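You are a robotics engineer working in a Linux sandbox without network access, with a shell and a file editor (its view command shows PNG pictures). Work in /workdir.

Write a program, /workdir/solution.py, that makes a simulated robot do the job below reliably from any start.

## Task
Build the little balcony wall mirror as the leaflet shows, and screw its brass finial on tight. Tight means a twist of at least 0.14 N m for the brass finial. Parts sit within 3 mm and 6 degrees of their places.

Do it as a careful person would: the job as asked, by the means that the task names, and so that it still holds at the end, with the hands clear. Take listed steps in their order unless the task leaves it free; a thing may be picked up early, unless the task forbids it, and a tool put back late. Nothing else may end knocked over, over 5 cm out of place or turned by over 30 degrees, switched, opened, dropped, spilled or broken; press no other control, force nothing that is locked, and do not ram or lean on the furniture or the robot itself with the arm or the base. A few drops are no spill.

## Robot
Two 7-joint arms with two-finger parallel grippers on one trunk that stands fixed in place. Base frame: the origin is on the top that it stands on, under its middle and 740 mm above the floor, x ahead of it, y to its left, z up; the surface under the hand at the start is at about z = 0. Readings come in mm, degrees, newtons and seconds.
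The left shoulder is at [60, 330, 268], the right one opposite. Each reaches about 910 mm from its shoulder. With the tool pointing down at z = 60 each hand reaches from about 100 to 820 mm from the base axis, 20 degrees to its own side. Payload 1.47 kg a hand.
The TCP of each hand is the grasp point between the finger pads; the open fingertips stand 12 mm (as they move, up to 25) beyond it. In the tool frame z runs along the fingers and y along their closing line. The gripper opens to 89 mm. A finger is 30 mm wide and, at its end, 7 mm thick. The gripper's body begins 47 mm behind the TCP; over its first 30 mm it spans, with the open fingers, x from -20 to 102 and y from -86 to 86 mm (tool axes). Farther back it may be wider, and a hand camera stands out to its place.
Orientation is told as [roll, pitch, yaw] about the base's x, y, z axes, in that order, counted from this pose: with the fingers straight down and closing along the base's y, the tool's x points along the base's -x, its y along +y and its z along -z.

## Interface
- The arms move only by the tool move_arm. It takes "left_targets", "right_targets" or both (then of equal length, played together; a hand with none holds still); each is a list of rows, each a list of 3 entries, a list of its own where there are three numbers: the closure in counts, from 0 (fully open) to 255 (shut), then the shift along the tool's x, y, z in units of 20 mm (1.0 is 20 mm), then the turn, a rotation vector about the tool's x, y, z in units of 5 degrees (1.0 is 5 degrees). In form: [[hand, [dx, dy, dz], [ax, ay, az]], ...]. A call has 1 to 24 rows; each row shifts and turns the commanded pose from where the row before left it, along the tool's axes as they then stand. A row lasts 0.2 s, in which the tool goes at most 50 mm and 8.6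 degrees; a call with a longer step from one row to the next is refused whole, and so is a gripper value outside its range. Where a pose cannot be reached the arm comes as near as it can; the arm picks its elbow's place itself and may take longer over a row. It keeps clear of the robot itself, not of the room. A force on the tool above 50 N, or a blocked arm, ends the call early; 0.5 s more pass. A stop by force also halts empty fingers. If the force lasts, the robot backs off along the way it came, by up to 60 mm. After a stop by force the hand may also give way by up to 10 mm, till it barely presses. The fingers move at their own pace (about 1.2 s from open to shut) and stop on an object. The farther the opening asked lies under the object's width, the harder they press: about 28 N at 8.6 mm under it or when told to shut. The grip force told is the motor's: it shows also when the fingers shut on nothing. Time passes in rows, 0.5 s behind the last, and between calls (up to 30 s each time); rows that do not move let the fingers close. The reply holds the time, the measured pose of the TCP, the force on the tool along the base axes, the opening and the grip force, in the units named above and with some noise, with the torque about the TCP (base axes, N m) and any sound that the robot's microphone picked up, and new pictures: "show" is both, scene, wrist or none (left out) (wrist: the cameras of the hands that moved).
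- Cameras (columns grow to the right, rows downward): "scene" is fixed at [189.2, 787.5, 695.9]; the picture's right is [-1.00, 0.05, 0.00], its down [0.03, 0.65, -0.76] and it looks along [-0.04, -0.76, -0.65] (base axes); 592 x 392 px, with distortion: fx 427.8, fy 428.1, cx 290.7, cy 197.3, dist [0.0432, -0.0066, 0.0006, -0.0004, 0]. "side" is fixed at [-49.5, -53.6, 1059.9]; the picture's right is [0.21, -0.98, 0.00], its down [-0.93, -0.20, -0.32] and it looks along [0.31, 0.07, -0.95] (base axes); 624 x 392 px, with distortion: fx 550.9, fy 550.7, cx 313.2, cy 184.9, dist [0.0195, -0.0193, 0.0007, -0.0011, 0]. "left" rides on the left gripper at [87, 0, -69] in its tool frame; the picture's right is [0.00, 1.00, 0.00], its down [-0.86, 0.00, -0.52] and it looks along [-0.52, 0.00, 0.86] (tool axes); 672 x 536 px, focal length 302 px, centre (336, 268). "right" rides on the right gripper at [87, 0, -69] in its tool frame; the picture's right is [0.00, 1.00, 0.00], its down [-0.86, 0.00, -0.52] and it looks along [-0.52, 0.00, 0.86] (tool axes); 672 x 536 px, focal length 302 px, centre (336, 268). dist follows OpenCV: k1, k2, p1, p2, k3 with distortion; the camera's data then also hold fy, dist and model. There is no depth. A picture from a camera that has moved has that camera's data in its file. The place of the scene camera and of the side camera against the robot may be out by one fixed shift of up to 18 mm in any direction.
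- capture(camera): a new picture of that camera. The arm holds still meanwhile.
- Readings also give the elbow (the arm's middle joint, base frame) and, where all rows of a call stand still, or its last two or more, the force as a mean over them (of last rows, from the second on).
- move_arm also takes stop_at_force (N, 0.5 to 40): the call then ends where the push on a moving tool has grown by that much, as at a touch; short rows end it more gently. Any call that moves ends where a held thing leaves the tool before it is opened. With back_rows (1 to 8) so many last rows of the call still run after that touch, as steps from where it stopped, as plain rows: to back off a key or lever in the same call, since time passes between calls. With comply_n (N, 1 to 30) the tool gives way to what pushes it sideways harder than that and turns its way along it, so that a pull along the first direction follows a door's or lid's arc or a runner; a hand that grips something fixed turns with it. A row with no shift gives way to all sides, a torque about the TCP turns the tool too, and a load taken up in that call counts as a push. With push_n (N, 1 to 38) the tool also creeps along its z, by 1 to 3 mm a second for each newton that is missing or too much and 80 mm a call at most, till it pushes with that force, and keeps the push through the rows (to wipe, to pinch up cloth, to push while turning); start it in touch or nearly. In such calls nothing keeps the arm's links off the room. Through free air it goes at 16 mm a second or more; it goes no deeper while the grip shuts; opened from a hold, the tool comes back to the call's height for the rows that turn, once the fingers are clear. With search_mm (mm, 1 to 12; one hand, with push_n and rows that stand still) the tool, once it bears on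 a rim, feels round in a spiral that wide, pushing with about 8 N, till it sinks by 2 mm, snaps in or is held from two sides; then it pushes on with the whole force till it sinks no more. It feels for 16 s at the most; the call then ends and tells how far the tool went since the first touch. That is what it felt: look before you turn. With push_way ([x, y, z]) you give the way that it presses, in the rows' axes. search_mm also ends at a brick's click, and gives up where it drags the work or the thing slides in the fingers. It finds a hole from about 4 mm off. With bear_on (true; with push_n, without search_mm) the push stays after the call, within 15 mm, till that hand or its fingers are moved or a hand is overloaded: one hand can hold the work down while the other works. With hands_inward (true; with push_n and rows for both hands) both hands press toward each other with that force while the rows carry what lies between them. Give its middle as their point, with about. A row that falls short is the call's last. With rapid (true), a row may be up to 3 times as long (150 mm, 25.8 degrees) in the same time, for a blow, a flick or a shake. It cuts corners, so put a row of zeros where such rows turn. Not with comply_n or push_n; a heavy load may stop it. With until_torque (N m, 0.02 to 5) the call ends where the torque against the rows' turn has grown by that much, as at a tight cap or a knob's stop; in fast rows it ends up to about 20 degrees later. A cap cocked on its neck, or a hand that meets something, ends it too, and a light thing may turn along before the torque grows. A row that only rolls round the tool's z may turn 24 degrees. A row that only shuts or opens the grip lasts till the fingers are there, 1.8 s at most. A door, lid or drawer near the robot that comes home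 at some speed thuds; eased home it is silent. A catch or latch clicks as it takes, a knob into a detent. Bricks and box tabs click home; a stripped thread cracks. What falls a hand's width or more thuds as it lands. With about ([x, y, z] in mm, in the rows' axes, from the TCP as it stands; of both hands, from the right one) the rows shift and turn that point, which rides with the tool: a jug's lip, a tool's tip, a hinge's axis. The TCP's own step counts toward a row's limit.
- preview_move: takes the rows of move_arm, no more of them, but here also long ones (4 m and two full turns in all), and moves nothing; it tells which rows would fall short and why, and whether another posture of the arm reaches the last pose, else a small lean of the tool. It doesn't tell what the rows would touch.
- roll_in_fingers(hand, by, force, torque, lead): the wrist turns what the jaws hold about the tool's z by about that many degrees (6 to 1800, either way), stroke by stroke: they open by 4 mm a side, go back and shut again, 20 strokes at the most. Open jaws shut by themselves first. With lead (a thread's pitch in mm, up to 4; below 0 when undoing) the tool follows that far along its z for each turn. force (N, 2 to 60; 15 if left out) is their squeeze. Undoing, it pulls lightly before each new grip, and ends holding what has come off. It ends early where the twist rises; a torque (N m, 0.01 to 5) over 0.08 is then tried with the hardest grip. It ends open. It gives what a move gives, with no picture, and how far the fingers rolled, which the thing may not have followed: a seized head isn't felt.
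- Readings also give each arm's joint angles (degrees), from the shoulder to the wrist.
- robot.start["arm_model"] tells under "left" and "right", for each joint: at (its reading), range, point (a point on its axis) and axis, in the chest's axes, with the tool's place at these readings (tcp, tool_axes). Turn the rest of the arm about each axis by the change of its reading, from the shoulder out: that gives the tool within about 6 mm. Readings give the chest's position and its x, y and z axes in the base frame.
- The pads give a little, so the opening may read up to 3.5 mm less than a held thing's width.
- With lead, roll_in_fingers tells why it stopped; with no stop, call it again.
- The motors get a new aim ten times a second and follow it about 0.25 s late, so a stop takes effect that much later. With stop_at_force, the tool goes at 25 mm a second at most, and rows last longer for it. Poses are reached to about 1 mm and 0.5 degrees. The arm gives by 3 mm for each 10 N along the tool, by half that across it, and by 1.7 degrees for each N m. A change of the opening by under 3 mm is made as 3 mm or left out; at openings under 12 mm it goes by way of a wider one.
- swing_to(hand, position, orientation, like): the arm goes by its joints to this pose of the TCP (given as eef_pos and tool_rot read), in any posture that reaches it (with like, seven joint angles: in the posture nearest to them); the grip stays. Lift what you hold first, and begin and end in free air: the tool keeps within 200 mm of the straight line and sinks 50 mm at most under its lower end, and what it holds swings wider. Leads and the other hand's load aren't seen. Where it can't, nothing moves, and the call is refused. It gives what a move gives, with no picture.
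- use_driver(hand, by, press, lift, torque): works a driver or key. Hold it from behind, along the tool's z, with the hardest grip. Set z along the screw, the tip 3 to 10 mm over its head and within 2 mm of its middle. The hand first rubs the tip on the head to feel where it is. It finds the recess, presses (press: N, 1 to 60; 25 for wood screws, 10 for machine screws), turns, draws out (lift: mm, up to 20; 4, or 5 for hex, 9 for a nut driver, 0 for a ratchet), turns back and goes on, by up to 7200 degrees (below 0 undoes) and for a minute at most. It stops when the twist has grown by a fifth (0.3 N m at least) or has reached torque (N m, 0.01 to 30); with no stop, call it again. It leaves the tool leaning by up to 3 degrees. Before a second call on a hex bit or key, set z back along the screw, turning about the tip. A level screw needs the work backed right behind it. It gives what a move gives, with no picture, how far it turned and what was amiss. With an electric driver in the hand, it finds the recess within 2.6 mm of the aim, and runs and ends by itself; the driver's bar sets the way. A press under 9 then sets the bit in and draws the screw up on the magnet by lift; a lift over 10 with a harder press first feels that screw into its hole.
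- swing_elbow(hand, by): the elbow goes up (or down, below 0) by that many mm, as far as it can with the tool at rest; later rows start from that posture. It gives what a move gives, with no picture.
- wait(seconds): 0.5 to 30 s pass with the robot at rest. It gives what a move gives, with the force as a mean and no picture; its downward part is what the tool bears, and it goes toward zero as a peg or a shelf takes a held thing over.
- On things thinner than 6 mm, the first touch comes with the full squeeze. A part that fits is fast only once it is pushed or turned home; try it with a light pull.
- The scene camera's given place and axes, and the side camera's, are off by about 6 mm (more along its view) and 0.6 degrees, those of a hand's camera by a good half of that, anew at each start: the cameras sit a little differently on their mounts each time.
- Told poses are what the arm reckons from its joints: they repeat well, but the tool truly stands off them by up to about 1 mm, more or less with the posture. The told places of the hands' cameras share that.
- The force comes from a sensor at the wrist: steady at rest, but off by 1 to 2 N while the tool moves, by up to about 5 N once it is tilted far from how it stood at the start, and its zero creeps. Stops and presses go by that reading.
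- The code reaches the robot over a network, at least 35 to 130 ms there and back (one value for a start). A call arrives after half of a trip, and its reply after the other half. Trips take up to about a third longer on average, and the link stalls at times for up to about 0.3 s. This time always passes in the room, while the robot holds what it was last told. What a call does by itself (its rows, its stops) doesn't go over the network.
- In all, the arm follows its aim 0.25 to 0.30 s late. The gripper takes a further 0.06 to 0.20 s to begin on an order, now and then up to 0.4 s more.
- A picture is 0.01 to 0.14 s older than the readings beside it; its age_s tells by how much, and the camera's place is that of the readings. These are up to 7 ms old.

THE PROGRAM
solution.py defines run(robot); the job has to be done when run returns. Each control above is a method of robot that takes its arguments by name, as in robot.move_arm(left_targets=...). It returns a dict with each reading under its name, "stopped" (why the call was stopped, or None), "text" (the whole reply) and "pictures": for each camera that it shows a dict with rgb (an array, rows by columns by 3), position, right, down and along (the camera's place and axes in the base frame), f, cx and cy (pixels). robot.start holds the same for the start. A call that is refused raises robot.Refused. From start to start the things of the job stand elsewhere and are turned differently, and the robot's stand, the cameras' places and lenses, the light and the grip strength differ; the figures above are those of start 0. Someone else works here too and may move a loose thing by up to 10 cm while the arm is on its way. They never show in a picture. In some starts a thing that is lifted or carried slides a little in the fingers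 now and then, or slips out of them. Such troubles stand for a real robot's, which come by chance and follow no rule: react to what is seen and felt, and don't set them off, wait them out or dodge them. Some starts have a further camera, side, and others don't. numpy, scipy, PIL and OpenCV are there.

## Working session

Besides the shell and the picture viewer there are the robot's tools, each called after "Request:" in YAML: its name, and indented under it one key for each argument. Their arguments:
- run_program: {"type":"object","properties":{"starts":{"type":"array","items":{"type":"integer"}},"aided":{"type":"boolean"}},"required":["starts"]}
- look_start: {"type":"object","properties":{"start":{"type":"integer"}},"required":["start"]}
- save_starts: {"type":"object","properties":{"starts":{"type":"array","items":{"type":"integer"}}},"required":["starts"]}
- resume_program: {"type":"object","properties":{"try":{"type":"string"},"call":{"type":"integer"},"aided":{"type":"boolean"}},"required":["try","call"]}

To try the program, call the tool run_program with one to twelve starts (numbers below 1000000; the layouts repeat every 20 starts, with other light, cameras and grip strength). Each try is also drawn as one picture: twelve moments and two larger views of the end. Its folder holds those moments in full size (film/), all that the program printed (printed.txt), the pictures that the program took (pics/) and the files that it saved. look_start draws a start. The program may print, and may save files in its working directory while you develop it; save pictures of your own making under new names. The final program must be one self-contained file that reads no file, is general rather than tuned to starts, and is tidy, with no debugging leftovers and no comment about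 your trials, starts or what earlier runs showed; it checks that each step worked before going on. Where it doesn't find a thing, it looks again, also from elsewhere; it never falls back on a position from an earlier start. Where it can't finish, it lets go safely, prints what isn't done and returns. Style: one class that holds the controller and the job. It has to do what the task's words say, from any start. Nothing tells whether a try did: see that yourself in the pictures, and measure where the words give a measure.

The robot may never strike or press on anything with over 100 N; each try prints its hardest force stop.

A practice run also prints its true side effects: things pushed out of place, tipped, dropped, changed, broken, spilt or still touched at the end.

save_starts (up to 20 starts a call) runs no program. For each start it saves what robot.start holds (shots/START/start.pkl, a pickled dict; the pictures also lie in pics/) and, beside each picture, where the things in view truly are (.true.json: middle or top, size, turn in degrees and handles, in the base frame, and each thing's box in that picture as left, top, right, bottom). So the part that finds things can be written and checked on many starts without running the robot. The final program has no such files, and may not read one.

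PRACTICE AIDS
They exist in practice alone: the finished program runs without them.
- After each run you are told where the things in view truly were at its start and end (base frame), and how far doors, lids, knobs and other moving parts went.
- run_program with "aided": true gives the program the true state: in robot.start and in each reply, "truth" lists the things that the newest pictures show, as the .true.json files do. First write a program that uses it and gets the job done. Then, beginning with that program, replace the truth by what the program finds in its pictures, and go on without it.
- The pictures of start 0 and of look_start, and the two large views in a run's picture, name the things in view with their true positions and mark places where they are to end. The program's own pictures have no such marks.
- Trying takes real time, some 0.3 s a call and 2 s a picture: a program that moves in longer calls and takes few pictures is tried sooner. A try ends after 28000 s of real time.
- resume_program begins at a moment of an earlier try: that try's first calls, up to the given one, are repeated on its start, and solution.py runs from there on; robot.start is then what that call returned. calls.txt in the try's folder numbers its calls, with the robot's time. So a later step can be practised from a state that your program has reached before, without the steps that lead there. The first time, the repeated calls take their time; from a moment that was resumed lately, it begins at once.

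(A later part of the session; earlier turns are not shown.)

```bash
cd /workdir; cat src/50_look.py src/60_handle.py
```

```text
    # ------------------------------------------------------------ looking

    def snap(self, hand):
        picture = self.call("capture", camera=hand)["pictures"][hand]
        if self.mounts[hand] is None:
            camera = pose_of(picture["position"], [picture[name] for name in ("right", "down", "along")])
            self.mounts[hand] = inverse(self.tool(hand)) @ camera
        if len(self.casts[hand]) < 7:
            self.casts[hand].append(colour_gains(picture["rgb"]))
        image = np.float32(picture["rgb"] * np.median(self.casts[hand], axis=0))
        return Record(image=cv2.GaussianBlur(image, (0, 0), 0.6), camera=self.tool(hand) @ self.mounts[hand],
                      focal=picture["f"], centre=np.array([picture["cx"], picture["cy"]]),
                      hand=hand, tool=self.tool(hand), gap=self.gap(hand))

    def shape_of(self, kind):
        """The sill is looked for together with what is built on it."""
        riders = [(part.pose, SHAPES[part.kind]) for part in self.things if part.carrier == kind]
        return with_riders(SHAPES[kind], riders)

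    def blockers(self, view, without=()):
        """What may hide a thing in the picture."""
        things = [thing for thing in self.things if thing.trust > TRUSTED and thing.kind not in TRAYS
                  and not any(thing is other or thing.carrier == other.kind for other in without)]
        return [(view.tool, gripper_solids(view.gap)[0])] + self.solids_of(things)

    def floor_at(self, point):
        trays = [thing for thing in self.things if thing.kind in TRAYS]
        inside = any(distance(carry(inverse(tray.pose), [(*point[:2], 2)]), SHAPES[tray.kind].solids[0])[0] < 0
                     for tray in trays)
        return 5.0 if inside else 0.0

    def settled(self, kind, pose):
        """The nearest pose in which the thing rests on the table or on a tray."""
        pose, posture = max(itertools.product([pose @ turn for turn in likenesses(kind)], POSTURES[kind]),
                            key=lambda pair: round(pair[0][2, :3] @ pair[1][2, :3], 5))
        rest = frame(yaw=bearing((pose @ inverse(posture))[:3, 0])) @ posture
        middle = carry(pose, SHAPES[kind].middle)
        floor = self.floor_at(middle) if kind in GRASPS else 0.0
        return shifted(rest, np.r_[(middle - carry(rest, SHAPES[kind].middle))[:2], floor])

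    def refit(self, view, kind, pose, blockers):
        guess = self.settled(kind, pose)
        middle = frame(carry(guess, SHAPES[kind].middle))
        return fit(view, self.shape_of(kind), guess, middle, (4, 4, 1, 0.3, 0.3, 4), blockers)

    def track(self, view, thing):
        """Fits a resting thing where it was last seen. Tells whether the picture shows it there."""
        model, blockers = SHAPES[thing.kind], self.blockers(view, [thing])
        result = self.refit(view, thing.kind, thing.pose, blockers)
        close = detail(view, thing.kind, thing.pose) > CLOSE.get(thing.kind, 0) and result.seen > 0.6
        if result.seen < (0.15 if thing.kind == "sill" else 0.5) or not (close or result.match > thing.trust - 0.2):
            return False
        if thing.kind in ("short railing", "canopy") and result.match > TRUSTED:
            middle = frame(carry(result.pose, model.middle))
            rival = self.refit(view, thing.kind, middle @ frame(yaw=180) @ inverse(middle) @ result.pose, blockers)
            thing.lead += (result.match - rival.match) * (detail(view, thing.kind, thing.pose) / 40) ** 2
            if thing.lead < 0:
                result, thing.lead = rival, -thing.lead
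        unmoved = thing.trust > TRUSTED and result.match > GLIMPSED and norm(result.change[:3]) < 2
        if thing.kind in self.upset and unmoved:
            result.match = max(result.match, TRUSTED + 0.01)
        thing.trust = result.match if close else max(thing.trust, result.match)
        if result.match > TRUSTED:
            thing.pose, thing.close = result.pose, close
        return result.match > TRUSTED

    def spot(self, view, family):
        """All things of this family that the picture seems to show."""
        earlier = sum(FAMILIES[:FAMILIES.index(family)], ())
        known = [thing for thing in self.things if thing.trust > TRUSTED and thing.kind not in TRAYS
                 and (thing.carrier in SIDES or (thing.carrier or thing.kind) in earlier)]
        masks = [(view.tool, gripper_solids(view.gap)[0])] + self.solids_of(known)
        covered = silhouette(view, masks + (self.robot_parts(view.hand) if "pillar" in earlier else []))
        blockers, found = self.blockers(view, sum(map(self.loose, family), [])), []
        for kind in family:
            postures = POSTURES[kind] if kind in self.upset else POSTURES[kind][:1]
            for sighting in sightings(view, kind, self.shape_of(kind), postures, covered, blockers):
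                result = self.refit(view, kind, sighting.pose, blockers)
                enough = 0.75 if kind in TRAYS else max(TRUSTED, FOUND - sighting.score)
                if result.seen > enough and result.match > enough and detail(view, kind, result.pose) > 14:
                    found.append(Record(kind=kind, pose=result.pose, carrier=None, trust=result.match, lead=0.0,
                                        close=detail(view, kind, result.pose) > CLOSE.get(kind, 0)))
        return found

    def ambiguous(self, kind):
        """A thing that has been upset may lie in several ways, and two short railings look like a long one."""
        return kind in self.upset or kind in RAILINGS

    def merit(self, thing, rivals):
        """How well the recent pictures bear the thing out. Railings that surely stand are judged by their ends."""
        model, total = SHAPES[thing.kind], thing.trust
        for view in self.memory if self.ambiguous(thing.kind) and thing.trust > TRUSTED else ():
            result = fit(view, model, thing.pose, frame(carry(thing.pose, model.middle)), (1, 1, 0.5, 0.3, 0.3, 2),
                         self.blockers(view, rivals), (3, 2, 2))
            proof = result.match if thing.kind in self.upset else np.sum(result.ends - 0.6) * (result.match > TRUSTED)
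            total += proof * result.seen * min(1, detail(view, thing.kind, thing.pose) / 40) ** 2
        return total

    def review(self, view, families=FAMILIES):
        """Brings the loose things up to date with the picture, and adds those that are missing."""
        self.memory = [view] + [other for other in self.memory if max(apart(view.camera, other.camera)) > 10][:6]
        for family in families:
            loose = sum(map(self.loose, family), [])
            wanted = {kind: 1 + (kind in PAIRS) - sum(thing.kind == kind for thing in self.things if thing.carrier)
                      for kind in family}
            doubts = [self.track(view, thing) and thing.close and self.ambiguous(thing.kind) for thing in loose]
            if len(loose) < sum(wanted.values()) or any(doubts) or any(thing.trust < SURE for thing in loose):
                candidates = distinct(loose + self.spot(view, family))
                for thing in candidates:
                    thing.merit = self.merit(thing, loose)
                rest = [thing for thing in self.things if thing.kind not in family or thing.carrier]
                self.things = rest + list(best_company(candidates, wanted))

    def can_look_from(self, hand, pose):
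        angles = None if self.barred(hand, pose) else joints_for(self.arms[hand], pose)
        return angles is not None and self.arm_room(hand, angles) > 15 and self.free(hand, [pose], 25, 15)

    def look_from(self, hand, pose, families=FAMILIES):
        self.park(OTHER[hand])
        self.travel(hand, pose)
        view = self.snap(hand)
        self.review(view, families)
        return view

    def inspect(self, hand, thing, reach=250):
        """Looks at the thing from near by, with whichever hand can. Yields a picture from each side in turn."""
        for turn, lean, side in itertools.product((0, 45, -45, 90, -90, 180), (-25, 0, 25), (hand, OTHER[hand])):
            middle = carry(self.place_of(thing), SHAPES[thing.kind].middle)
            pose = viewpoint(middle, reach, 180 + turn, lean)
            view = Record(camera=pose @ self.mounts[side])
            others = self.solids_of(other for other in self.things
                                    if other is not thing and not other.carrier == thing.carrier == "sill")
            if (not self.load(side) and self.can_look_from(side, pose)
                    and in_sight(view, middle[None] + 10 * UP, others + self.robot_parts(side), 3.0)[0]):
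                self.park(OTHER[side])
                if self.reaches(side, pose):
                    yield self.look_from(side, pose)

    def locate(self, hand, kind):
        """The surest loose thing of this kind; while there is none, both hands go round their lookouts."""
        for side, number in [(side, n) for side in (hand, OTHER[hand]) for n in range(len(LOOKOUTS))] + [(None, 0)]:
            trusted = [thing for thing in self.loose(kind) if thing.trust > TRUSTED]
            if trusted:
                return max(trusted, key=lambda thing: thing.trust)
            if number == 3:
                self.upset.add(kind)
            if side and not self.barred(side, lookout(side, number)):
                self.look_from(side, lookout(side, number))
        raise RuntimeError(f"the {kind} is nowhere to be seen")

    def survey(self, hand):
        """Finds how the hand's camera truly sits, from pictures of the sill taken all round, and what they show."""
        model, centre = self.shape_of("sill"), frame((0, 0, 50))
        views = [self.look_from(hand, lookout(hand, number), FAMILIES[:2])
                 for number in ((0, 1, 2) if hand == "right" else (1,))]
        if hand == "right":
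            self.table_end = min(map(table_end, views))
        self.locate(hand, "leaflet")
        self.locate(hand, "sill")
        way = bearing(self.sill.pose[:3, 3] - self.arms[hand].points[0])
        shots = []
        for turn, reach, lean in ((50, 330, 20), (115, 370, 0), (180, 310, 25), (245, 370, 0), (310, 330, 20)):
            pose = viewpoint(carry(self.sill.pose, centre[:3, 3]), reach, way - SIDES[hand] * turn, lean)
            if not self.can_look_from(hand, pose):
                continue
            view = self.look_from(hand, pose, FAMILIES[:2])
            views.append(view)
            result = fit(view, model, self.sill.pose, self.sill.pose @ centre, (8, 8, 8, 2, 2, 4),
                         self.blockers(view, [self.sill]), (10, 6, 4, 3, 2, 2))
            if result.match > TRUSTED and result.seen > 0.5:
                shots.append((view.camera, inverse(view.camera) @ result.pose @ centre))
        rest = self.settled("sill", self.sill.pose) @ centre

        def misses(changes):
            back = inverse(rest @ twist(changes[6:]))
            errors = [untwist(back @ camera @ twist(changes[:6]) @ seen) / (0.5, 0.5, 1, 0.3, 0.3, 0.15)
                      for camera, seen in shots]
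            return np.concatenate(errors + [changes / (3, 3, 3, 0.4, 0.4, 0.4, 99, 99, 0.3, 0.05, 0.05, 99)])

        answer = least_squares(misses, np.zeros(12))
        if len(shots) < 3 or np.abs(answer.fun).max() > 5:
            raise RuntimeError(f"the {hand} camera's pictures of the sill disagree")
        self.mounts[hand] = self.mounts[hand] @ twist(answer.x[:6])
        self.sill.pose = rest @ twist(answer.x[6:]) @ inverse(centre)
        for view in views:
            view.camera = view.camera @ twist(answer.x[:6])
            self.review(view)

    # ------------------------------------------------------------ choosing where to take hold

    def awkwardness(self, hand, tool, gaps, obstacles, least):
        """The cost of coming straight down to this pose; infinite where the least room or the reach is lacking."""
        arm, room = self.arms[hand], 10.0
        for gap, rise in [(gap, 0) for gap in gaps] + [(max(gaps), rise) for rise in (8, 18, 35, 70, 130)]:
            points, margins = hand_cloud(gap)
            room = clearance(carry(tool, points) + UP * rise, margins, obstacles, room)
            if room < least:
                return np.inf
        angles = descent(arm, tool, 110)
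        if angles is None or self.barred(hand, tool) or self.arm_room(hand, angles) < 5:
            return np.inf
        cramp = max(0, 30 - np.abs(arm.limits.T - angles).min())
        stretch = max(0, norm((carry(tool, (0, 0, -300)) - arm.points[0])[:2]) - 500)
        return 20 / (max(room, 0) + 1) - 1.8 + cramp / 12 + stretch / 60

    def preview(self, hand, poses):
        rows = [self.row(hand, a, b) for a, b in zip([self.tool(hand)] + poses, poses)]
        return self.call("preview_move", **{hand + "_targets": rows})["text"]

    def reaches(self, hand, tool, straight=False):
        """Asks the robot whether the hand gets there, in any posture or straight from where it is."""
        text = self.preview(hand, [tool])
        return "every row is in reach" in text or (not straight and "another posture of the arm reaches" in text)

    def first_in_reach(self, hand, options):
        """The first option that the robot itself says it can reach, and also the pose on the way there."""
        for option in options:
            self.park(OTHER[hand])
            poses = option.tool, option.via
            if not self.barred(hand, option.tool) and all(self.reaches(hand, pose) for pose in poses):
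                return option
            self.out_of_reach[hand].append((option.tool, 4))
        return None

    def ranked(self, hand, options, gaps, obstacles, least, slack=1.5):
        """Yields those of the options, each with a tool pose and a cost, that have room, the cheapest first."""
        def rated(option):
            option.cost += self.awkwardness(hand, option.tool, gaps, obstacles, least)
            return [option] if option.cost < np.inf else []

        return cheapest_first(options, rated, slack)

    def screwing_arc(self, hand, tool, centre):
        """How far the hand has room to turn on about the upright through the centre."""
        points, margins = hand_cloud(FINIAL_GRIP.width + 20)
        obstacles = self.berth(hand) + self.stand() + self.room(25)
        most = int(min(STROKE, roll_left(self.arms[hand], tool) - 20))
        return next((angle - 20 for angle in range(0, most + 1, 20) if clearance(
            carry(spun(tool, centre, angle), points), margins, obstacles, 21) < 20), most)

    def seatings(self, hand, step, thing, hold, width, least=1.5):
        """Yields the ways to bring a part that lies so in the hand to its seat; best is to face the sill's front."""
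        seat, options, (points, margins) = self.sill.pose @ step.seat, [], hand_cloud(width)
        above = carry(shifted(seat, UP * (step.entry + 70)), SHAPES[step.kind].points)
        for turn in likenesses(step.kind) if clearance(above, LOAD_BERTH, self.berth(hand)) > least + 3 else ():
            tool = seat @ turn @ inverse(hold)
            facing = np.cos(np.radians(heading_of(tool) - bearing(self.sill.pose[:3, 1])))
            blind = step.kind in PAIRS + RAILINGS and facing < -0.5
            tipped = tool @ wedge(step.kind, hold)[0]
            arc = self.screwing_arc(hand, tool, seat[:3, 3]) if step.kind == "finial" else STROKE
            if arc >= 60 and clearance(carry(tipped, points), margins, self.berth(hand) + self.stand(), 5) > least:
                options.append(Record(tool=tool, via=tipped, seat=step.seat @ turn, arc=arc,
                                      cost=1 - facing + 3 * blind + (STROKE - arc) / 20))
        return self.ranked(hand, options, (width, width + 10), self.obstacles(hand, thing), least)

    def free_spots(self, hand, thing):
        """The places on the table or in a tray that are most open and easiest to reach, each with a cost."""
        spots = np.array([(x, y, self.floor_at((x, y))) for x in range(160, 561, 20)
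                          for y in range(self.table_end + 220, 561, 20)])
        floors = [SHAPES[kind].solids[0] for kind in TRAYS]
        boxes = [(inverse(pose), box) for pose, solids in self.scenery(thing) + self.stand() for box in solids
                 if not any(box is floor for floor in floors)]
        low, high = (np.min([distance(carry(back, spots + UP * z), box) for back, box in boxes], axis=0).clip(0, 140)
                     for z in (6, 110))
        stretch = np.abs(norm((spots - self.arms[hand].points[0])[:, :2], axis=1) - 350)
        haul = norm(spots - self.place_of(thing)[:3, 3], axis=1) + np.abs(spots[:, 1])
        costs = (280 - low - high) / 40 + stretch / 50 + haul / 300 + 99 * ((low < 50) | (high < 75))
        chosen = []
        for i in np.argsort(costs):
            if len(chosen) < 6 and costs[i] < 99 and all(norm(spots[i] - spot) > 70 for _, spot in chosen):
                chosen.append((costs[i], spots[i]))
        return chosen

    def landings(self, hand, thing, spots, dearest, hold, width):
        """Yields the ways to put down a part that lies so in the hand: upright, else lying, else to topple."""
        model, options = SHAPES[thing.kind], []
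        upright = np.degrees(np.arctan2(hold[0, 2], -hold[2, 2]))
        for lean in {np.clip(upright, -most, most) for most in (0, 30, STEEPEST)} | {upright - np.copysign(90, upright)}:
            tool = tool_pose((0, 0, 0), 0, lean)
            tilt, foot = tilt_of(tool @ hold), carry(tool @ hold, model.points)[:, 2].min()
            lowest = min((carry(tool, points)[:, 2] - margins).min()
                         for points, margins in map(hand_cloud, (width, width + 10)))
            fall = max(0, foot - lowest + 0.6)
            tool = shifted(tool, np.r_[-carry(tool @ hold, model.middle)[:2], fall - foot])
            price = 10 * fall + (tilt / 15 if tilt < STANDS[thing.kind] else LYING if abs(tilt - 90) < 3 else TOPPLING)
            if abs(lean) <= STEEPEST and price < dearest:
                options += [Record(tool=frame(spot, yaw=heading) @ tool, via=frame(spot + UP * 80, yaw=heading) @ tool,
                                   cost=cost + price) for cost, spot in spots for heading in range(0, 360, 30)]
        return self.ranked(hand, options, (width, width + 10), self.obstacles(hand, thing), 0.5, np.inf)

    def plans(self, hand, step, thing, dearest=None):
        """Yields the ways to take the thing and seat it, or else to put it down at less than the dearest price."""
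        obstacles, own = self.obstacles(hand, thing), self.solids_of([thing])
        sequel = (functools.partial(self.seatings, hand, step, thing) if dearest is None else
                  functools.partial(self.landings, hand, thing, self.free_spots(hand, thing), dearest))

        def worked_out(choice):
            gap = choice.width + 16
            tools = [thing.pose @ turn @ choice.tool for turn in likenesses(thing.kind)]
            options = [Record(tool=tool, cost=choice.cost + tilt_of(tool @ FINGERS_DOWN) / 30)
                       for tool in tools if abs(tool[2, 1]) < 0.1 and tool[2, 2] < -0.4]
            if not options or clearance(carry(options[0].tool, hand_cloud(gap)[0]), 0.0, own) < 3:
                return []
            options = best_of(self.ranked(hand, options, (choice.width, gap), obstacles, 0.7), 6)
            sequels = best_of(sequel(inverse(choice.tool), choice.width), 3) if options else []
            return [Record(hand=hand, tool=option.tool, via=shifted(option.tool, UP * 110), grasp=choice,
                           sequels=sequels, cost=option.cost + sequels[0].cost) for option in options if sequels]

        return cheapest_first((GRASPS if dearest is None else SPARE_GRASPS)[thing.kind], worked_out, 4.0)

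    def leads_on(self, hand, step, pose):
        """Whether a part put down in this pose can be taken again to be seated, or from lying to be stood up."""
        thing = Record(kind=step.kind, pose=self.settled(step.kind, pose), carrier=None)
        prices = (None,) if tilt_of(thing.pose) < 45 else (None, LYING)
        return any(next(self.plans(side, step, thing, price), None) for side in (hand, OTHER[hand]) for price in prices)

    def plan_grasp(self, hand, step, thing, dearest):
        return next((plan for plan in self.plans(hand, step, thing, dearest)
                     if self.first_in_reach(hand, plan.sequels) and self.first_in_reach(hand, [plan])), None)

    def choose(self, step, thing):
        """The plan for taking the thing, and whether its grasp serves to seat it. The nearer hand is asked first."""
        for dearest, good in ((None, 8), (TOPPLING, 16)):
            plans = []
            for hand in sorted(SIDES, key=lambda hand: -SIDES[hand] * thing.pose[1, 3]):
                if not any(plan.cost < good for plan in plans):
                    plans += filter(None, [self.plan_grasp(hand, step, thing, dearest)])
            if plans:
                return best_of(plans)[0], dearest is None
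        self.out_of_reach = {hand: [] for hand in SIDES}
        self.lose(thing)
        raise RuntimeError(f"there is no way to take the {step.kind}")
```

```bash
cd /workdir; cat src/65_pick.py src/70_place.py src/80_job.py
```

```text
    # ------------------------------------------------------------ picking up

    def find_again(self, hand, kind, plan):
        """Looks once more; gives the thing and the tool's pose for it, or None if the plan no longer holds."""
        view = self.snap(hand)
        self.review(view)
        for thing in self.loose(kind):
            shown = self.track(view, thing)
            tool = min((thing.pose @ turn @ plan.grasp.tool for turn in likenesses(kind)),
                       key=lambda tool: sum(apart(tool, plan.tool)))
            if max(apart(tool, plan.tool)) > 10:
                continue
            gaps = (plan.grasp.width, plan.grasp.width + 16)
            if not shown:
                thing.trust = 0.0
            elif self.awkwardness(hand, tool, gaps, self.obstacles(hand, thing), 0.0) == np.inf:
                return None
            elif self.reaches(hand, tool, True):
                return thing, tool
            self.out_of_reach[hand].append((plan.tool, 8))
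        return None

    def pick(self, hand, kind, plan, tries):
        """Comes down in stages, looking at each, and lifts the thing if it is where planned."""
        self.park(OTHER[hand])
        self.set_gap(hand, plan.grasp.width + 16)
        self.travel(hand, plan.tool, UP * 110)
        found = self.find_again(hand, kind, plan)
        if found:
            thing, plan.tool = found
            top = carry(thing.pose, SHAPES[kind].points)[:, 2].max()
            lowest = carry(plan.tool, hand_cloud(plan.grasp.width + 16)[0])[:, 2].min()
            self.move(hand, shifted(plan.tool, UP * (top - lowest + 12)))
            found = self.find_again(hand, kind, plan)
        if found:
            thing, tool = found
            thing.tries = tries
            self.clasp(hand, thing, tool, plan.grasp.width)
            self.move(hand, shifted(tool, UP * 15), 4.0)
            self.move(hand, shifted(tool, UP * 60))
            self.check_hold(self.snap(hand))

    def clasp(self, hand, thing, tool, width):
        self.move(hand, shifted(tool, UP * (self.tool(hand)[2, 3] - tool[2, 3] - 4)))
        self.move(hand, tool, 4.0, stop_at_force=6)
        self.set_gap(hand, 0)
        if not width - 4 < self.gap(hand) < width + 2:
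            self.set_gap(hand, width + 16)
            raise RuntimeError(f"the fingers missed the {thing.kind}")
        thing.pose = thing.taken = inverse(self.tool(hand)) @ self.place_of(thing)
        thing.carrier, thing.hand, thing.width, thing.doubtful = hand, hand, width, False

    def fit_hold(self, view, thing, spread, slides=(0,), swings=(0,), **options):
        """The best fit of a held part, from where it would be after each slide and swing between the pads."""
        tool, gap = self.tool(thing.hand), self.gap(thing.hand)
        pads = frame((0, 0, fingertip(gap) - 8))
        blockers = [(tool, gripper_solids(gap + 7)[0])] + self.blockers(view, [thing])[1:]
        guesses = (tool @ pads @ frame((0, 0, slide), pitch=swing) @ inverse(pads) @ thing.taken
                   for slide in slides for swing in swings)
        return max((fit(view, SHAPES[thing.kind], guess, tool @ pads, spread, blockers, **options)
                    for guess in guesses), key=lambda result: result.hits)

    def check_hold(self, view):
        """Finds how the part lies between the fingers: as it was taken, unless it has plainly slid or swung."""
        thing, loose = self.load(view.hand), (0.8, 0.7, 4, 0.4, 5, 0.4)
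        if view.gap < thing.width - 4:
            raise RuntimeError(f"the {thing.kind} has slipped out")
        kept, slid = self.fit_hold(view, thing, (0.4, 0.7, 0.3, 0.4, 0.5, 0.4)), self.fit_hold(view, thing, loose)
        if kept.seen < 0.4:
            return
        if max(kept.match, slid.match) < 0.4 and thing.kind not in RAILINGS:
            slid = self.fit_hold(view, thing, loose, (0, 8), SWINGS)
        if max(kept.match, slid.match) < (0.4 if thing.kind in RAILINGS else GLIMPSED):
            thing.tries = 0
            raise RuntimeError(f"the {thing.kind} lies in the fingers in no known way")
        if slid.match > kept.match + 0.1 and slid.hits > kept.hits:
            kept, thing.taken = slid, inverse(view.tool) @ slid.pose
        thing.pose = inverse(view.tool) @ kept.pose

    def show_hold(self, hand):
        """A hand sees its railing only edge on, so it holds it up for the other hand to see how it hangs."""
        thing, other = self.load(hand), OTHER[hand]
        self.travel(hand, tool_pose((350, SIDES[hand] * 200, 330), 180))
        self.travel(other, viewpoint(carry(self.tool(hand), (0, 0, 50)), 300, SIDES[hand] * 90, -45))
        result = self.fit_hold(self.snap(other), thing, (10, 0.7, 10, 0.4, 8, 0.4), (0, 12, 24), SWINGS,
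                               reaches=(12, 8, 5, 3, 2, 2))
        if result.match > GLIMPSED:
            thing.pose = thing.taken = inverse(self.tool(hand)) @ result.pose
        self.park(other)

    def hand_over(self, hand):
        """Turns a railing that is held by its edges upright in the air, where the other hand takes it from above."""
        thing, other = self.load(hand), OTHER[hand]
        giver = inverse(thing.pose)
        self.travel(hand, frame((430, 0, 300), yaw=-SIDES[hand] * 90 - bearing(giver[:3, 2])) @ giver)
        self.check_hold(self.snap(hand))
        taker = self.place_of(thing) @ grasp(BY_FACES, (-giver[0, 3], 0, 30), 90 - 90 * np.sign(giver[0, 3]), 0, 9).tool
        self.set_gap(other, BY_FACES + 20)
        self.travel(other, taker, UP * 60)
        with contextlib.suppress(RuntimeError):
            self.clasp(other, thing, taker, BY_FACES)
        empty = OTHER[thing.hand]
        self.set_gap(empty, self.gap(empty) + 16)
        self.move(empty, self.tool(empty) @ frame((0, 0, -70)))
        self.park(empty)

    def fetch(self, step):
        """Takes the step's part and gives it. With one hold it gets two tries at its seat, or none."""
        for _ in range(10):
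            for thing in filter(None, map(self.load, SIDES)):
                thing.tries -= 1
                if thing.width == BY_EDGES and not thing.doubtful:
                    self.hand_over(thing.hand)
                elif thing.width == BY_FACES and thing.doubtful:
                    with contextlib.suppress(RuntimeError):
                        self.show_hold(thing.hand)
                if thing.tries >= 0:
                    return thing
                self.set_aside(thing.hand)
            thing = self.locate(step.hand, step.kind)
            if step.kind in self.upset and not thing.close:
                next(self.inspect(step.hand, thing), None)
                thing = self.locate(step.hand, step.kind)
            plan, direct = self.choose(step, thing)
            self.pick(plan.hand, step.kind, plan, 2 if direct else 0)
        raise RuntimeError(f"the {step.kind} is not where it seems to be")

    # ------------------------------------------------------------ putting down

    def press_down(self, hand, goal, force=4):
        """Sinks gently to the goal. Tells how far above it the hand has stopped."""
        self.play(hand, self.rows(hand, goal, 1.5, 1.0), stop_at_force=force)
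        return self.tool(hand)[2, 3] - goal[2, 3]

    def feel_in(self, hand, goal, slack):
        """Sinks to within the slack of the goal if it can, and tells how far above it the hand has ended.

        Wherever the part meets a rim it is lifted and tried beside, as long as it lies in the fingers as it did.
        """
        thing, hold = self.load(hand), self.load(hand).pose
        first = best = short = self.press_down(hand, goal)
        middle, hops = goal, iter(HOPS)
        for count in range(len(HOPS)):
            if short < slack:
                break
            if count % 12 == 5:
                self.check_hold(self.snap(hand))
                if max(apart(hold, thing.pose)) > 2:
                    break
            if short < best - 0.6:
                best, middle, hops = short, goal, iter(HOPS)
            goal = shifted(middle, carry(frame(yaw=heading_of(middle)), next(hops)))
            self.move(hand, shifted(self.tool(hand), 2 * UP))
            self.move(hand, shifted(goal, (best + 2) * UP))
            short = self.press_down(hand, goal, 4 if best > first - 3 else 8)
        return short

    def withdraw(self, hand, width):
        self.set_gap(hand, width + 10)
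        self.move(hand, shifted(self.tool(hand), UP * 25), 8.0)
        self.move(hand, shifted(self.tool(hand), UP * 60))

    def set_aside(self, hand):
        """Puts the held part down on a free spot, if it can on one from which the work can go on."""
        thing, step = self.load(hand), STEPS[self.steps_done]
        with contextlib.suppress(RuntimeError):
            self.check_hold(self.snap(hand))
        options = self.landings(hand, thing, self.free_spots(hand, thing), np.inf, thing.pose, thing.width)
        likely = best_of(options, 24)
        useful = (option for option in likely if self.leads_on(hand, step, option.tool @ thing.pose))
        plan = self.first_in_reach(hand, itertools.chain(useful, likely, options))
        if plan is None:
            thing.tries = 1
            raise RuntimeError(f"there is no room to put the {thing.kind} down")
        self.travel(hand, plan.tool, UP * 80)
        if (not self.play(hand, self.rows(hand, shifted(plan.tool, UP * 15), 25), stop_at_force=6)
                or self.press_down(hand, shifted(plan.tool, -5 * UP)) > 15):
            if not thing.doubtful:
                raise self.dead_end(hand, f"meets something where it would put the {thing.kind} down")
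            self.upset.add(thing.kind)
        thing.carrier, thing.pose = None, self.settled(thing.kind, self.place_of(thing))
        self.withdraw(hand, thing.width)
        self.review(self.snap(hand))

    def line_up(self, hand, step):
        """Brings the part over its seat. Gives the plan, whose seat is turned as the part is."""
        thing = self.load(hand)
        for attempt in range(5):
            self.locate(hand, "sill")
            plan = self.first_in_reach(hand, self.seatings(hand, step, thing, thing.pose, thing.width, -1.5))
            if plan is None:
                raise RuntimeError(f"the {hand} hand finds no way to the seat of the {step.kind}")
            offsets = [carry(frame(yaw=heading_of(plan.tool)), (ahead, 0, step.entry + 70)) for ahead in (80, 40, 0)]
            self.travel(hand, plan.tool, next(
                (offset for offset in offsets if step.kind == "canopy"
                 and self.free(hand, [shifted(plan.tool, offset)], 20, 15)), offsets[-1]))
            for rise in (8, 5):
                view = self.snap(hand)
                self.check_hold(view)
                blockers = self.blockers(view, [self.sill])
                in_view = visible_contour(view, self.shape_of("sill"), self.sill.pose, blockers)[1]
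                if not self.track(view, self.sill) and (in_view > 0.3 or (attempt, rise) == (0, 8)):
                    self.sill.trust = 0.0
                    self.review(view, [("sill",)])
                    break
                goal = self.sill.pose @ plan.seat @ inverse(thing.pose)
                if max(apart(goal, plan.tool)) > 10:
                    break
                if not self.reaches(hand, goal @ wedge(step.kind, thing.pose)[0], True):
                    raise self.dead_end(hand, f"cannot come down to the seat of the {step.kind}")
                self.move(hand, shifted(goal, UP * (step.entry + rise)), 5.0, stop_at_force=6)
            else:
                return plan
        raise RuntimeError("the sill is not where it seems to be")

    def wedge_in(self, hand, step, goal):
        """Dips a railing's corner into the slot, slides it to the slot's end and levels it. Gives the new goal."""
        hold, back = self.load(hand).pose, WEDGES[step.kind][1]
        tilt, end = wedge(step.kind, hold)
        along = end * (goal @ hold)[:3, 0]
        dipped = shifted(goal @ tilt, 3.5 * UP - back * along)
        self.move(hand, shifted(dipped, UP * (step.entry + 1.5)))
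        for slide in (back + 0.6, 1.2, 1.2, 1.2) if self.feel_in(hand, dipped, 1.5) < 1.5 else ():
            self.play(hand, self.rows(hand, shifted(self.tool(hand), slide * along), 1.5), stop_at_force=2.5)
            dipped = self.tool(hand)
            goal = shifted(goal, (1, 1, 0) * (dipped @ inverse(tilt) - goal)[:3, 3])
            if self.press_down(hand, shifted(goal, 2.5 * UP), 6) < 1.0 and not self.readings["stopped"]:
                return goal
            self.move(hand, dipped)
        raise RuntimeError(f"the {step.kind} does not go into its slot")

    def insert(self, hand, step):
        """Lowers the held part into its seat and lets go of it once it is seen to be there."""
        seat, thing = self.line_up(hand, step).seat, self.load(hand)
        goal = self.sill.pose @ seat @ inverse(thing.pose)
        if step.kind in WEDGES:
            goal = self.wedge_in(hand, step, goal)
        if self.feel_in(hand, shifted(goal, -5 * UP), 7.5) < 0.7:
            raise RuntimeError(f"the {step.kind} meets no seat")
        self.check_hold(self.snap(hand))
        miss = untwist(inverse(self.sill.pose @ seat) @ self.place_of(thing))
        if abs(miss[2]) > 3 or norm(miss[3:5]) > 4:
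            raise RuntimeError(f"the {step.kind} does not go into its seat")
        thing.carrier, thing.pose = "sill", seat
        self.withdraw(hand, thing.width)

    def shows_seated(self, view, thing):
        self.track(view, self.sill)
        seat = self.place_of(thing)
        middle = frame(carry(seat, SHAPES[thing.kind].middle))
        result = fit(view, SHAPES[thing.kind], seat, middle, (1, 1, 2, 1, 1, 1), self.blockers(view, [thing]))
        return result.seen > 0.4 and result.match > 0.4 and norm(result.change[:3]) < 3 and norm(result.change[3:6]) < 5

    def check_seat(self, hand, thing):
        """Makes sure of the part from where the hand is, or else from other sides."""
        views = itertools.chain([self.snap(hand)], itertools.islice(self.inspect(hand, thing), 3))
        if not any(self.shows_seated(view, thing) for view in views):
            self.lose(thing)
            raise RuntimeError(f"the {thing.kind} is not in its seat")

    # ------------------------------------------------------------ the finial

    def start_thread(self, hand, step):
        """Feels the height of the stud's top with the finial's rim, sets its hole on the stud and turns it on."""
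        plan, finial = self.line_up(hand, step), self.load(hand)
        goal = self.sill.pose @ plan.seat @ inverse(finial.pose)
        beside = goal @ frame((0, 4, 0))
        self.move(hand, shifted(beside, UP * (step.entry + 4)))
        rim = self.press_down(hand, beside)
        if abs(rim - step.entry) > 3:
            raise RuntimeError("the finial does not meet the stud")
        for pose in (beside, goal):
            self.move(hand, shifted(pose, UP * (rim + 2)))
        sunk = rim - self.feel_in(hand, goal, rim - 1.5)
        if sunk < 1.5:
            raise RuntimeError("the finial does not go onto the stud")
        arc = self.arc_in_reach(hand, finial, plan.arc)
        aside = (inverse(self.sill.pose) @ self.place_of(finial))[:2, 3]
        finial.carrier, finial.pose = "sill", shifted(step.seat, (*aside, step.entry - sunk))
        finial.twist, finial.beyond, finial.tries = 0.0, 0, 2
        self.stroke(hand, step, finial, arc)

    def arc_in_reach(self, hand, finial, most):
        """How far the robot says that the hand can turn on about the finial, with some to spare."""
        poses = [spun(self.tool(hand), self.place_of(finial)[:3, 3], angle) for angle in range(20, most + 21, 20)]
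        while len(poses) > 2:
            if "every row is in reach" in self.preview(hand, poses):
                return 20 * len(poses) - 20
            poses.pop()
        raise self.dead_end(hand, "has no room to turn the finial")

    def spin(self, hand, pivot, angle, shift=np.zeros(3), **options):
        """Turns the tool clockwise about the upright through the pivot, which is a point in its own frame."""
        count, tool = int(abs(angle) / 8) + 2, self.tool(hand)
        row = self.row(hand, tool, shifted(spun(tool, carry(tool, pivot), angle / count), shift / count))
        if not self.play(hand, [row] * count, **options):
            raise self.dead_end(hand, "is stopped as it turns")

    def stroke(self, hand, step, finial, arc):
        """Turns the finial on, then lets go and turns back. It ends early where the fingers slide down to the dome.

        So that the mirror stays where it is, the hand presses it onto the table and gives way to it sideways.
        """
        pivot, heading = carry(inverse(self.tool(hand)), self.place_of(finial)[:3, 3]), heading_of(self.tool(hand))
        lowest = (self.sill.pose @ step.seat @ FINIAL_GRIP.tool)[2, 3] - 3.3
        zero, torque, turned = self.readings[hand + "_torque"][2], 0.0, 0
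        try:
            self.set_gap(hand, 0)
            if abs(self.gap(hand) - FINIAL_GRIP.width) > 3:
                raise RuntimeError("the fingers missed the finial")
            while turned < arc - 10 and self.tool(hand)[2, 3] > lowest and not is_tight(finial):
                angle, before = 3 if max(torque, finial.twist / 2) > 0.05 else 15, torque
                give = np.multiply(self.readings[hand + "_force"], (0.08, 0.08, 0))
                self.spin(hand, pivot, angle, give, push_n=6 + 15 * finial.twist)
                torque, turned = self.readings[hand + "_torque"][2] - zero, turned + angle
                finial.beyond += angle * (finial.twist >= TIGHT)
                finial.twist = max(finial.twist, (before + torque) / 2)
        finally:
            finial.pose[2, 3] = max(step.seat[2, 3], finial.pose[2, 3] - PITCH * turned / 360)
            self.play(hand, self.rows(hand, shifted(self.tool(hand), 3 * UP), 25))
            self.set_gap(hand, FINIAL_GRIP.width + 20)
            self.spin(hand, pivot, 45 - (heading - heading_of(self.tool(hand)) + 45) % 360)

    def follow(self, hand, finial):
        """Finds the finial on its stud in front of the open fingers, and from that how the mirror has shifted."""
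        view, pose = self.snap(hand), self.place_of(finial)
        result = fit(view, SHAPES["finial"], pose, pose, (3, 3, 0.5, 0.3, 0.3, 1), self.blockers(view, [finial]))
        finial.tries = 2 if result.match > 0.4 else finial.tries - 1
        if finial.tries < 0:
            self.lose(finial)
        if finial.tries < 2:
            self.sill.trust = 0.0
            raise RuntimeError("the finial is not where it seems to be")
        self.sill.pose = shifted(self.sill.pose, (result.pose - pose)[:3, 3] * (1, 1, 0))

    def fasten(self, hand, step, finial):
        """Takes hold of the finial on its stud again and again, till it is tight."""
        self.locate(hand, "sill")
        hold = inverse(FINIAL_GRIP.tool)
        plan = self.first_in_reach(hand, self.seatings(hand, step, finial, hold, FINIAL_GRIP.width))
        if plan is None:
            raise RuntimeError(f"the {hand} hand finds no way to the finial")
        if max(apart(self.tool(hand), plan.tool)) > 20:
            self.set_gap(hand, FINIAL_GRIP.width + 20)
            self.travel(hand, plan.tool, UP * 50)
        for _ in range(4000 // plan.arc):
            self.follow(hand, finial)
            tool = self.sill.pose @ frame(finial.pose[:3, 3] - step.seat[:3, 3]) @ plan.seat @ FINIAL_GRIP.tool
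            self.move(hand, tool, 5.0, stop_at_force=15)
            self.stroke(hand, step, finial, self.arc_in_reach(hand, finial, plan.arc))
            if is_tight(finial):
                return self.withdraw(hand, FINIAL_GRIP.width + 10)
        raise RuntimeError("the finial does not get tight")

    # ------------------------------------------------------------ the whole job

    def add(self, step):
        """Does one of the leaflet's steps, or after a setback what remains of it."""
        built = [thing for thing in self.things if thing.carrier == "sill"]
        if len(built) > self.steps_done:
            thing = min(built, key=lambda thing: apart(thing.pose, step.seat)[0])
        else:
            thing = self.fetch(step)
            (self.start_thread if step.kind == "finial" else self.insert)(thing.hand, step)
        if step.kind == "finial" and not is_tight(thing):
            self.fasten(thing.hand, step, thing)
        self.check_seat(thing.hand, thing)
        self.steps_done += 1

    def lose(self, thing):
        """Forgets where the thing is, and that it was upright."""
        self.things = [other for other in self.things if other is not thing]
        self.upset.add(thing.kind)
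        self.memory = []

    def recover(self):
        """After a setback the hands rise clear; what they should not hold they let go first."""
        for hand in SIDES:
            with contextlib.suppress(RuntimeError, self.robot.Refused):
                if not self.load(hand) and self.closures[hand] == 255:
                    self.set_gap(hand, self.gap(hand) + 12)
                rise = min(80, 300 - self.tool(hand)[2, 3])
                if rise > 0:
                    self.play(hand, self.rows(hand, shifted(self.tool(hand), UP * rise), 5), stop_at_force=10)
            if self.load(hand):
                self.load(hand).doubtful = True
                if self.gap(hand) < self.load(hand).width - 4:
                    self.lose(self.load(hand))

    def persist(self, action, *arguments, tries=12):
        """Tries the action till it works, and tells whether it did."""
        for _ in range(tries):
            try:
                action(*arguments)
                return True
            except (RuntimeError, self.robot.Refused) as setback:
                print(f"Setback: {setback}.")
                self.recover()
        return False

    def build(self):
        if all(self.persist(self.survey, hand, tries=3) for hand in ("right", "left")):
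            all(self.persist(self.add, step) for step in STEPS)
        for hand in SIDES:
            if self.load(hand):
                self.persist(self.set_aside, hand, tries=3)
            self.persist(self.park, hand, tries=3)
        if self.steps_done < len(STEPS):
            print("Not done:", ", ".join(step.kind for step in STEPS[self.steps_done:]))
        else:
            print("The mirror is built and its finial is tight.")
```

```bash
cd /workdir; cat dev/t56.py dev/t55.py dev/t43.py dev/ed.py dev/final.sh mk.sh dev/run_t.py dev/run_a.py; cat dev/lib2.py; ls runs | tail -30
```

```text
# replay of reviews after a railing was toppled
exec(open('/workdir/dev/lib2.py').read())
SETS=((62,101,116),(63,101,115),(66,166,211),(69,313,331),(69,458,476),(70,105,135),(70,229,265),(44,114,156),(44,217,243))
for s,a,z in SETS:
    V=runviews('041_start%d'%s,range(a,z+1)); v=V[a]
    x=[x for x in v.truth if 'railing' in x['name'] and 'tray' not in x['name'] and x.get('tilt',0)>60][0]; k=x['name']; m=SHAPES[k]
    b=builder(v,'before'); b.upset|={k}; out=[]
    for t in b.things: t.close=False
    b.things=[t for t in b.things if t.kind!=k or t.carrier]; t0=time.time()
    for n,v in V.items():
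        b.readings.update(v.readings); b.review(v,[RAILINGS]); T=b.loose(k)
        if not T: out.append('%d:-'%n); continue
        t=T[0]; e=norm(carry(t.pose,m.middle)-x['centre'])
        out.append('%d:e%.0f,t%.0f,z%.0f,x%.0f,%.2f'%(n,e,tilt_of(t.pose),bearing(t.pose[:3,2]),bearing(t.pose[:3,0]),t.trust))
    print(s,k,x['centre'],x['yaw'],'%.1fs/view'%((time.time()-t0)/len(V)),' '.join(out),flush=True)
exec(open('/workdir/dev/lib2.py').read())
SETS=((62,[101,104]),(63,[105,111]),(66,[166,169,178,191,194]),(69,[313,316,328,331,458,461,473]),(70,[105,108,120,135,229,231,240,262,265]),(44,[114,118,127,146,156]))
def flats():
  for s,ns in SETS:
    for n,v in runviews('041_start%d'%s,ns).items():
        x=[x for x in v.truth if 'railing' in x['name'] and 'tray' not in x['name'] and x.get('tilt',0)>60][0]
        yield s,n,v,x
if __name__=='__main__':
  for s,n,v,x in flats():
    k=x['name']; m=SHAPES[k]; b=builder(v,'before'); b.things=[t for t in b.things if t.kind!=k or t.carrier]; out=[]
    for yaw,roll in ((0,90),(0,-90),(180,90),(180,-90))[:4 if k[0]=='s' else 2]:
        P=frame(yaw=x['yaw']+yaw)@frame(roll=roll); P=shifted(P,x['centre']-carry(P,m.middle))
        r=b.refit(v,k,P,b.blockers(v)); out.append('%.2f/%.1f'%(r.match,np.sum(r.ends-0.6)))
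    b.upset|={k}; F=b.spot(v,RAILINGS)
    F=[f for f in F if f.kind==k]
    print(s,n,k[0],'d%.0f'%detail(v,k,P),' '.join(out),'|',' '.join('e%.0f t%.0f %.2f'%(norm(carry(f.pose,m.middle)-x['centre']),tilt_of(f.pose),f.trust) for f in F)[:110])
# replay of the railing search over the survey and the first pick views; 'bad' starts from the false company
exec(open('/workdir/dev/lib2.py').read())
def verdict(b,truth):
    T=[x for x in truth if x['name'] in RAILINGS]; o=''
    for t in sorted(sum(map(b.loose,RAILINGS),[]),key=lambda t:t.kind):
        c=carry(t.pose,SHAPES[t.kind].middle); x=min([x for x in T if x['name']==t.kind],key=lambda x:norm(c-x['centre']))
        e=norm(c-x['centre']); flip=t.kind[0]=='s' and abs(wrapped(bearing(t.pose[:3,0])-x['yaw']))>20
        o+=t.kind[0].upper()+'(%.0f,%.2f,%.1f)'%(e,t.trust,getattr(t,'merit',0)) if e>12 else 'f' if flip else '.'
    return o
def one(run):
    V=pickle.load(open('/workdir/runs/%s/views.pkl'%run,'rb'))
    ns=[n for n,d in (V or {}).items() if 'after' in d and 'readings' in d]
    ns=list(itertools.takewhile(lambda n:not any(c for k,p,c,t in V[n]['after']),ns))[:20]
    if len(ns)<10: return
    V=runviews(run,ns); truth={}
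    for v in V.values():
        for x in v.truth or []:
            if x['name'] in RAILINGS: truth[(x['name'],round(x['centre'][0]/15),round(x['centre'][1]/15))]=x
    truth=list(truth.values())
    if len(truth)<3: return
    last=V[ns[-1]]; b=builder(last,'after'); good=[t for t in b.things if t.kind in RAILINGS]; b.things=[t for t in b.things if t.kind not in RAILINGS]
    out=[]; t0=time.time()
    for n in ns:
        b.readings.update(V[n].readings); b.review(V[n],[RAILINGS]); out.append(verdict(b,truth))
    dt=time.time()-t0; bad=[]
    L=[t for t in b.loose('long railing')]; S=b.loose('short railing')
    if len(L)==1 and len(S)==2 and out[-1]=='...':
        L=L[0]; mid=(S[0].pose[:3,3]+S[1].pose[:3,3])/2
        b.things=[t for t in b.things if t.kind not in RAILINGS]+[Record(kind=k,pose=p,carrier=None,trust=0.86,lead=0.0,close=False) for k,p in
            (('long railing',shifted(L.pose,mid-L.pose[:3,3])@frame((6,0,0))),('short railing',L.pose@frame((42,0,0))),('short railing',L.pose@frame((-42,0,0),yaw=180)))]
        b.memory=[V[n] for n in ns[:-2][::-1][:6]]
        for n in ns[-2:]:
            b.readings.update(V[n].readings); b.review(V[n],[RAILINGS]); bad.append(verdict(b,truth))
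    print(run,' '.join(o or '-' for o in out),'| from false:',bad,'%.0fs'%dt,flush=True)
for run in sys.argv[1:]: one(run)
def sub(path,old,new):
    path='/workdir/src/'+[f for f in __import__('os').listdir('/workdir/src') if f.startswith(path)][0] if path[0].isdigit() else path
    s=open(path).read(); assert s.count(old)==1,(path,old,s.count(old)); open(path,'w').write(s.replace(old,new))
#!/bin/sh
cd /workdir && { cat src/*.py | sed -e :a -e '/^\n*$/{$d;N;ba' -e '}'; printf '\n\ndef run(robot):\n    MirrorBuilder(robot).build()\n'; } > solution.py && python3 -c "exec(open('solution.py').read())" && wc -l solution.py
#!/bin/sh
cd /workdir && cat src/*.py dev/prac.py dev/$1.py > solution.py && python3 -c "exec(open('solution.py').read().replace(\"open('log.txt','w')\",'None'))" && wc -l solution.py
def topple(b,step,rng):
    th=b.fetch(step); h=th.hand
    spots=b.free_spots(h,th)
    for _ in range(60):
        spot=spots[rng.integers(len(spots))][1]
        T=frame(spot+UP*62,roll=rng.choice([-24,24]),yaw=rng.uniform(0,360))@FINGERS_DOWN
        T=shifted(T,np.r_[(spot-carry(T@th.pose,SHAPES[th.kind].middle))[:2],6-carry(T@th.pose,SHAPES[th.kind].points)[:,2].min()+spot[2]])
        if b.awkwardness(h,T,(6,40),b.obstacles(h,th),3)<9 and b.reaches(h,T): break
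    b.travel(h,T,UP*80); b.move(h,T,stop_at_force=6); b.set_gap(h,45); b.move(h,shifted(T,UP*80),8.0); b.lose(th); log('TOPPLED',spot)
def run(robot):
    b=P(robot); rng=np.random.default_rng(int(abs(robot.start['left_eef_pos'][0])*10))
    try:
        for h in ('right','left'): b.persist(b.survey,h)
        for i in range(3):
            if i: b.persist(topple,b,STEPS[i],rng,tries=2)
            if not b.persist(b.add,STEPS[i],tries=4): break
    except Exception: log(traceback.format_exc()); print('CRASH',traceback.format_exc()[-200:])
    b.save()
def run(robot):
    b=P(robot)
    try: b.build()
    except Exception: log(traceback.format_exc()); print('CRASH',traceback.format_exc()[-200:])
    b.save()
import glob,pickle,sys,time
exec(compile(''.join(open(f).read() for f in sorted(glob.glob('/workdir/src/*.py'))),'all_src','exec'))
exec('def overlay'+open('/workdir/dev/lib.py').read().split('def overlay')[1].split('def loadview')[0])
np.set_printoptions(precision=2,suppress=True,linewidth=170)
def runviews(run,only=None):
    run=glob.glob('/workdir/runs/'+run)[0]
    V=pickle.load(open(run+'/views.pkl','rb')); out={}
    F=sorted((f for f in glob.glob(run+'/pics/*.png') if not f.split('/')[-1].startswith('000')),key=lambda f:int(f.split('/')[-1].split('_')[0]))
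    if len(F)!=len(V): print('count mismatch',len(F),len(V))
    for (n,d),f in zip(V.items(),F[-len(V):] if len(F)>len(V) else F):
        if only is not None and n not in only: continue
        im=cv2.imread(f)
        if im is None: continue
        rgb=im[...,::-1]
        out[n]=Record(**d,rgb=rgb,n=n,image=cv2.GaussianBlur(np.float32(rgb*d['gains']),(0,0),0.6),run=run.split('/')[-1])
    return out
def builder(v,state='before'):
    st=pickle.load(open('/workdir/shots/0/start.pkl','rb'))
    b=MirrorBuilder(Record(start=st)); b.readings.update(getattr(v,'readings',{}))
    if not hasattr(v,'readings'):
        o=OTHER[v.hand]; b.readings[o+'_eef_pos']=[300,SIDES[o]*480,440]; b.readings[o+'_joint angles']=joints_for(b.arms[o],tool_pose((300,SIDES[o]*480,440),180))
    if state:
        L=getattr(v,state,v.before)
        sill=[p for k,p,c,t in L if k=='sill']
        for k,p,c,t in L:
            b.things.append(Record(kind=k,pose=inverse(v.tool)@p if c in SIDES else inverse(sill[0])@p if c else p,carrier=c,trust=t,lead=0.0))
    return b
def show(b,v,things,size=(480,400),label='',**k):
    return overlay(v,[(b.shape_of(t.kind),b.place_of(t),b.blockers(v,[t])) for t in things],size,label,**k)
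038_start46
038_start48
038_start49
038_start50
038_start53
038_start55
038_start57
038_start59
039_start43
039_start44
039_start55
039_start57
040_start60
040_start61
040_start62
040_start63
040_start64
040_start65
040_start66
040_start67
040_start68
040_start69
040_start70
040_start71
041_start44
041_start62
041_start63
041_start66
041_start69
041_start70
```

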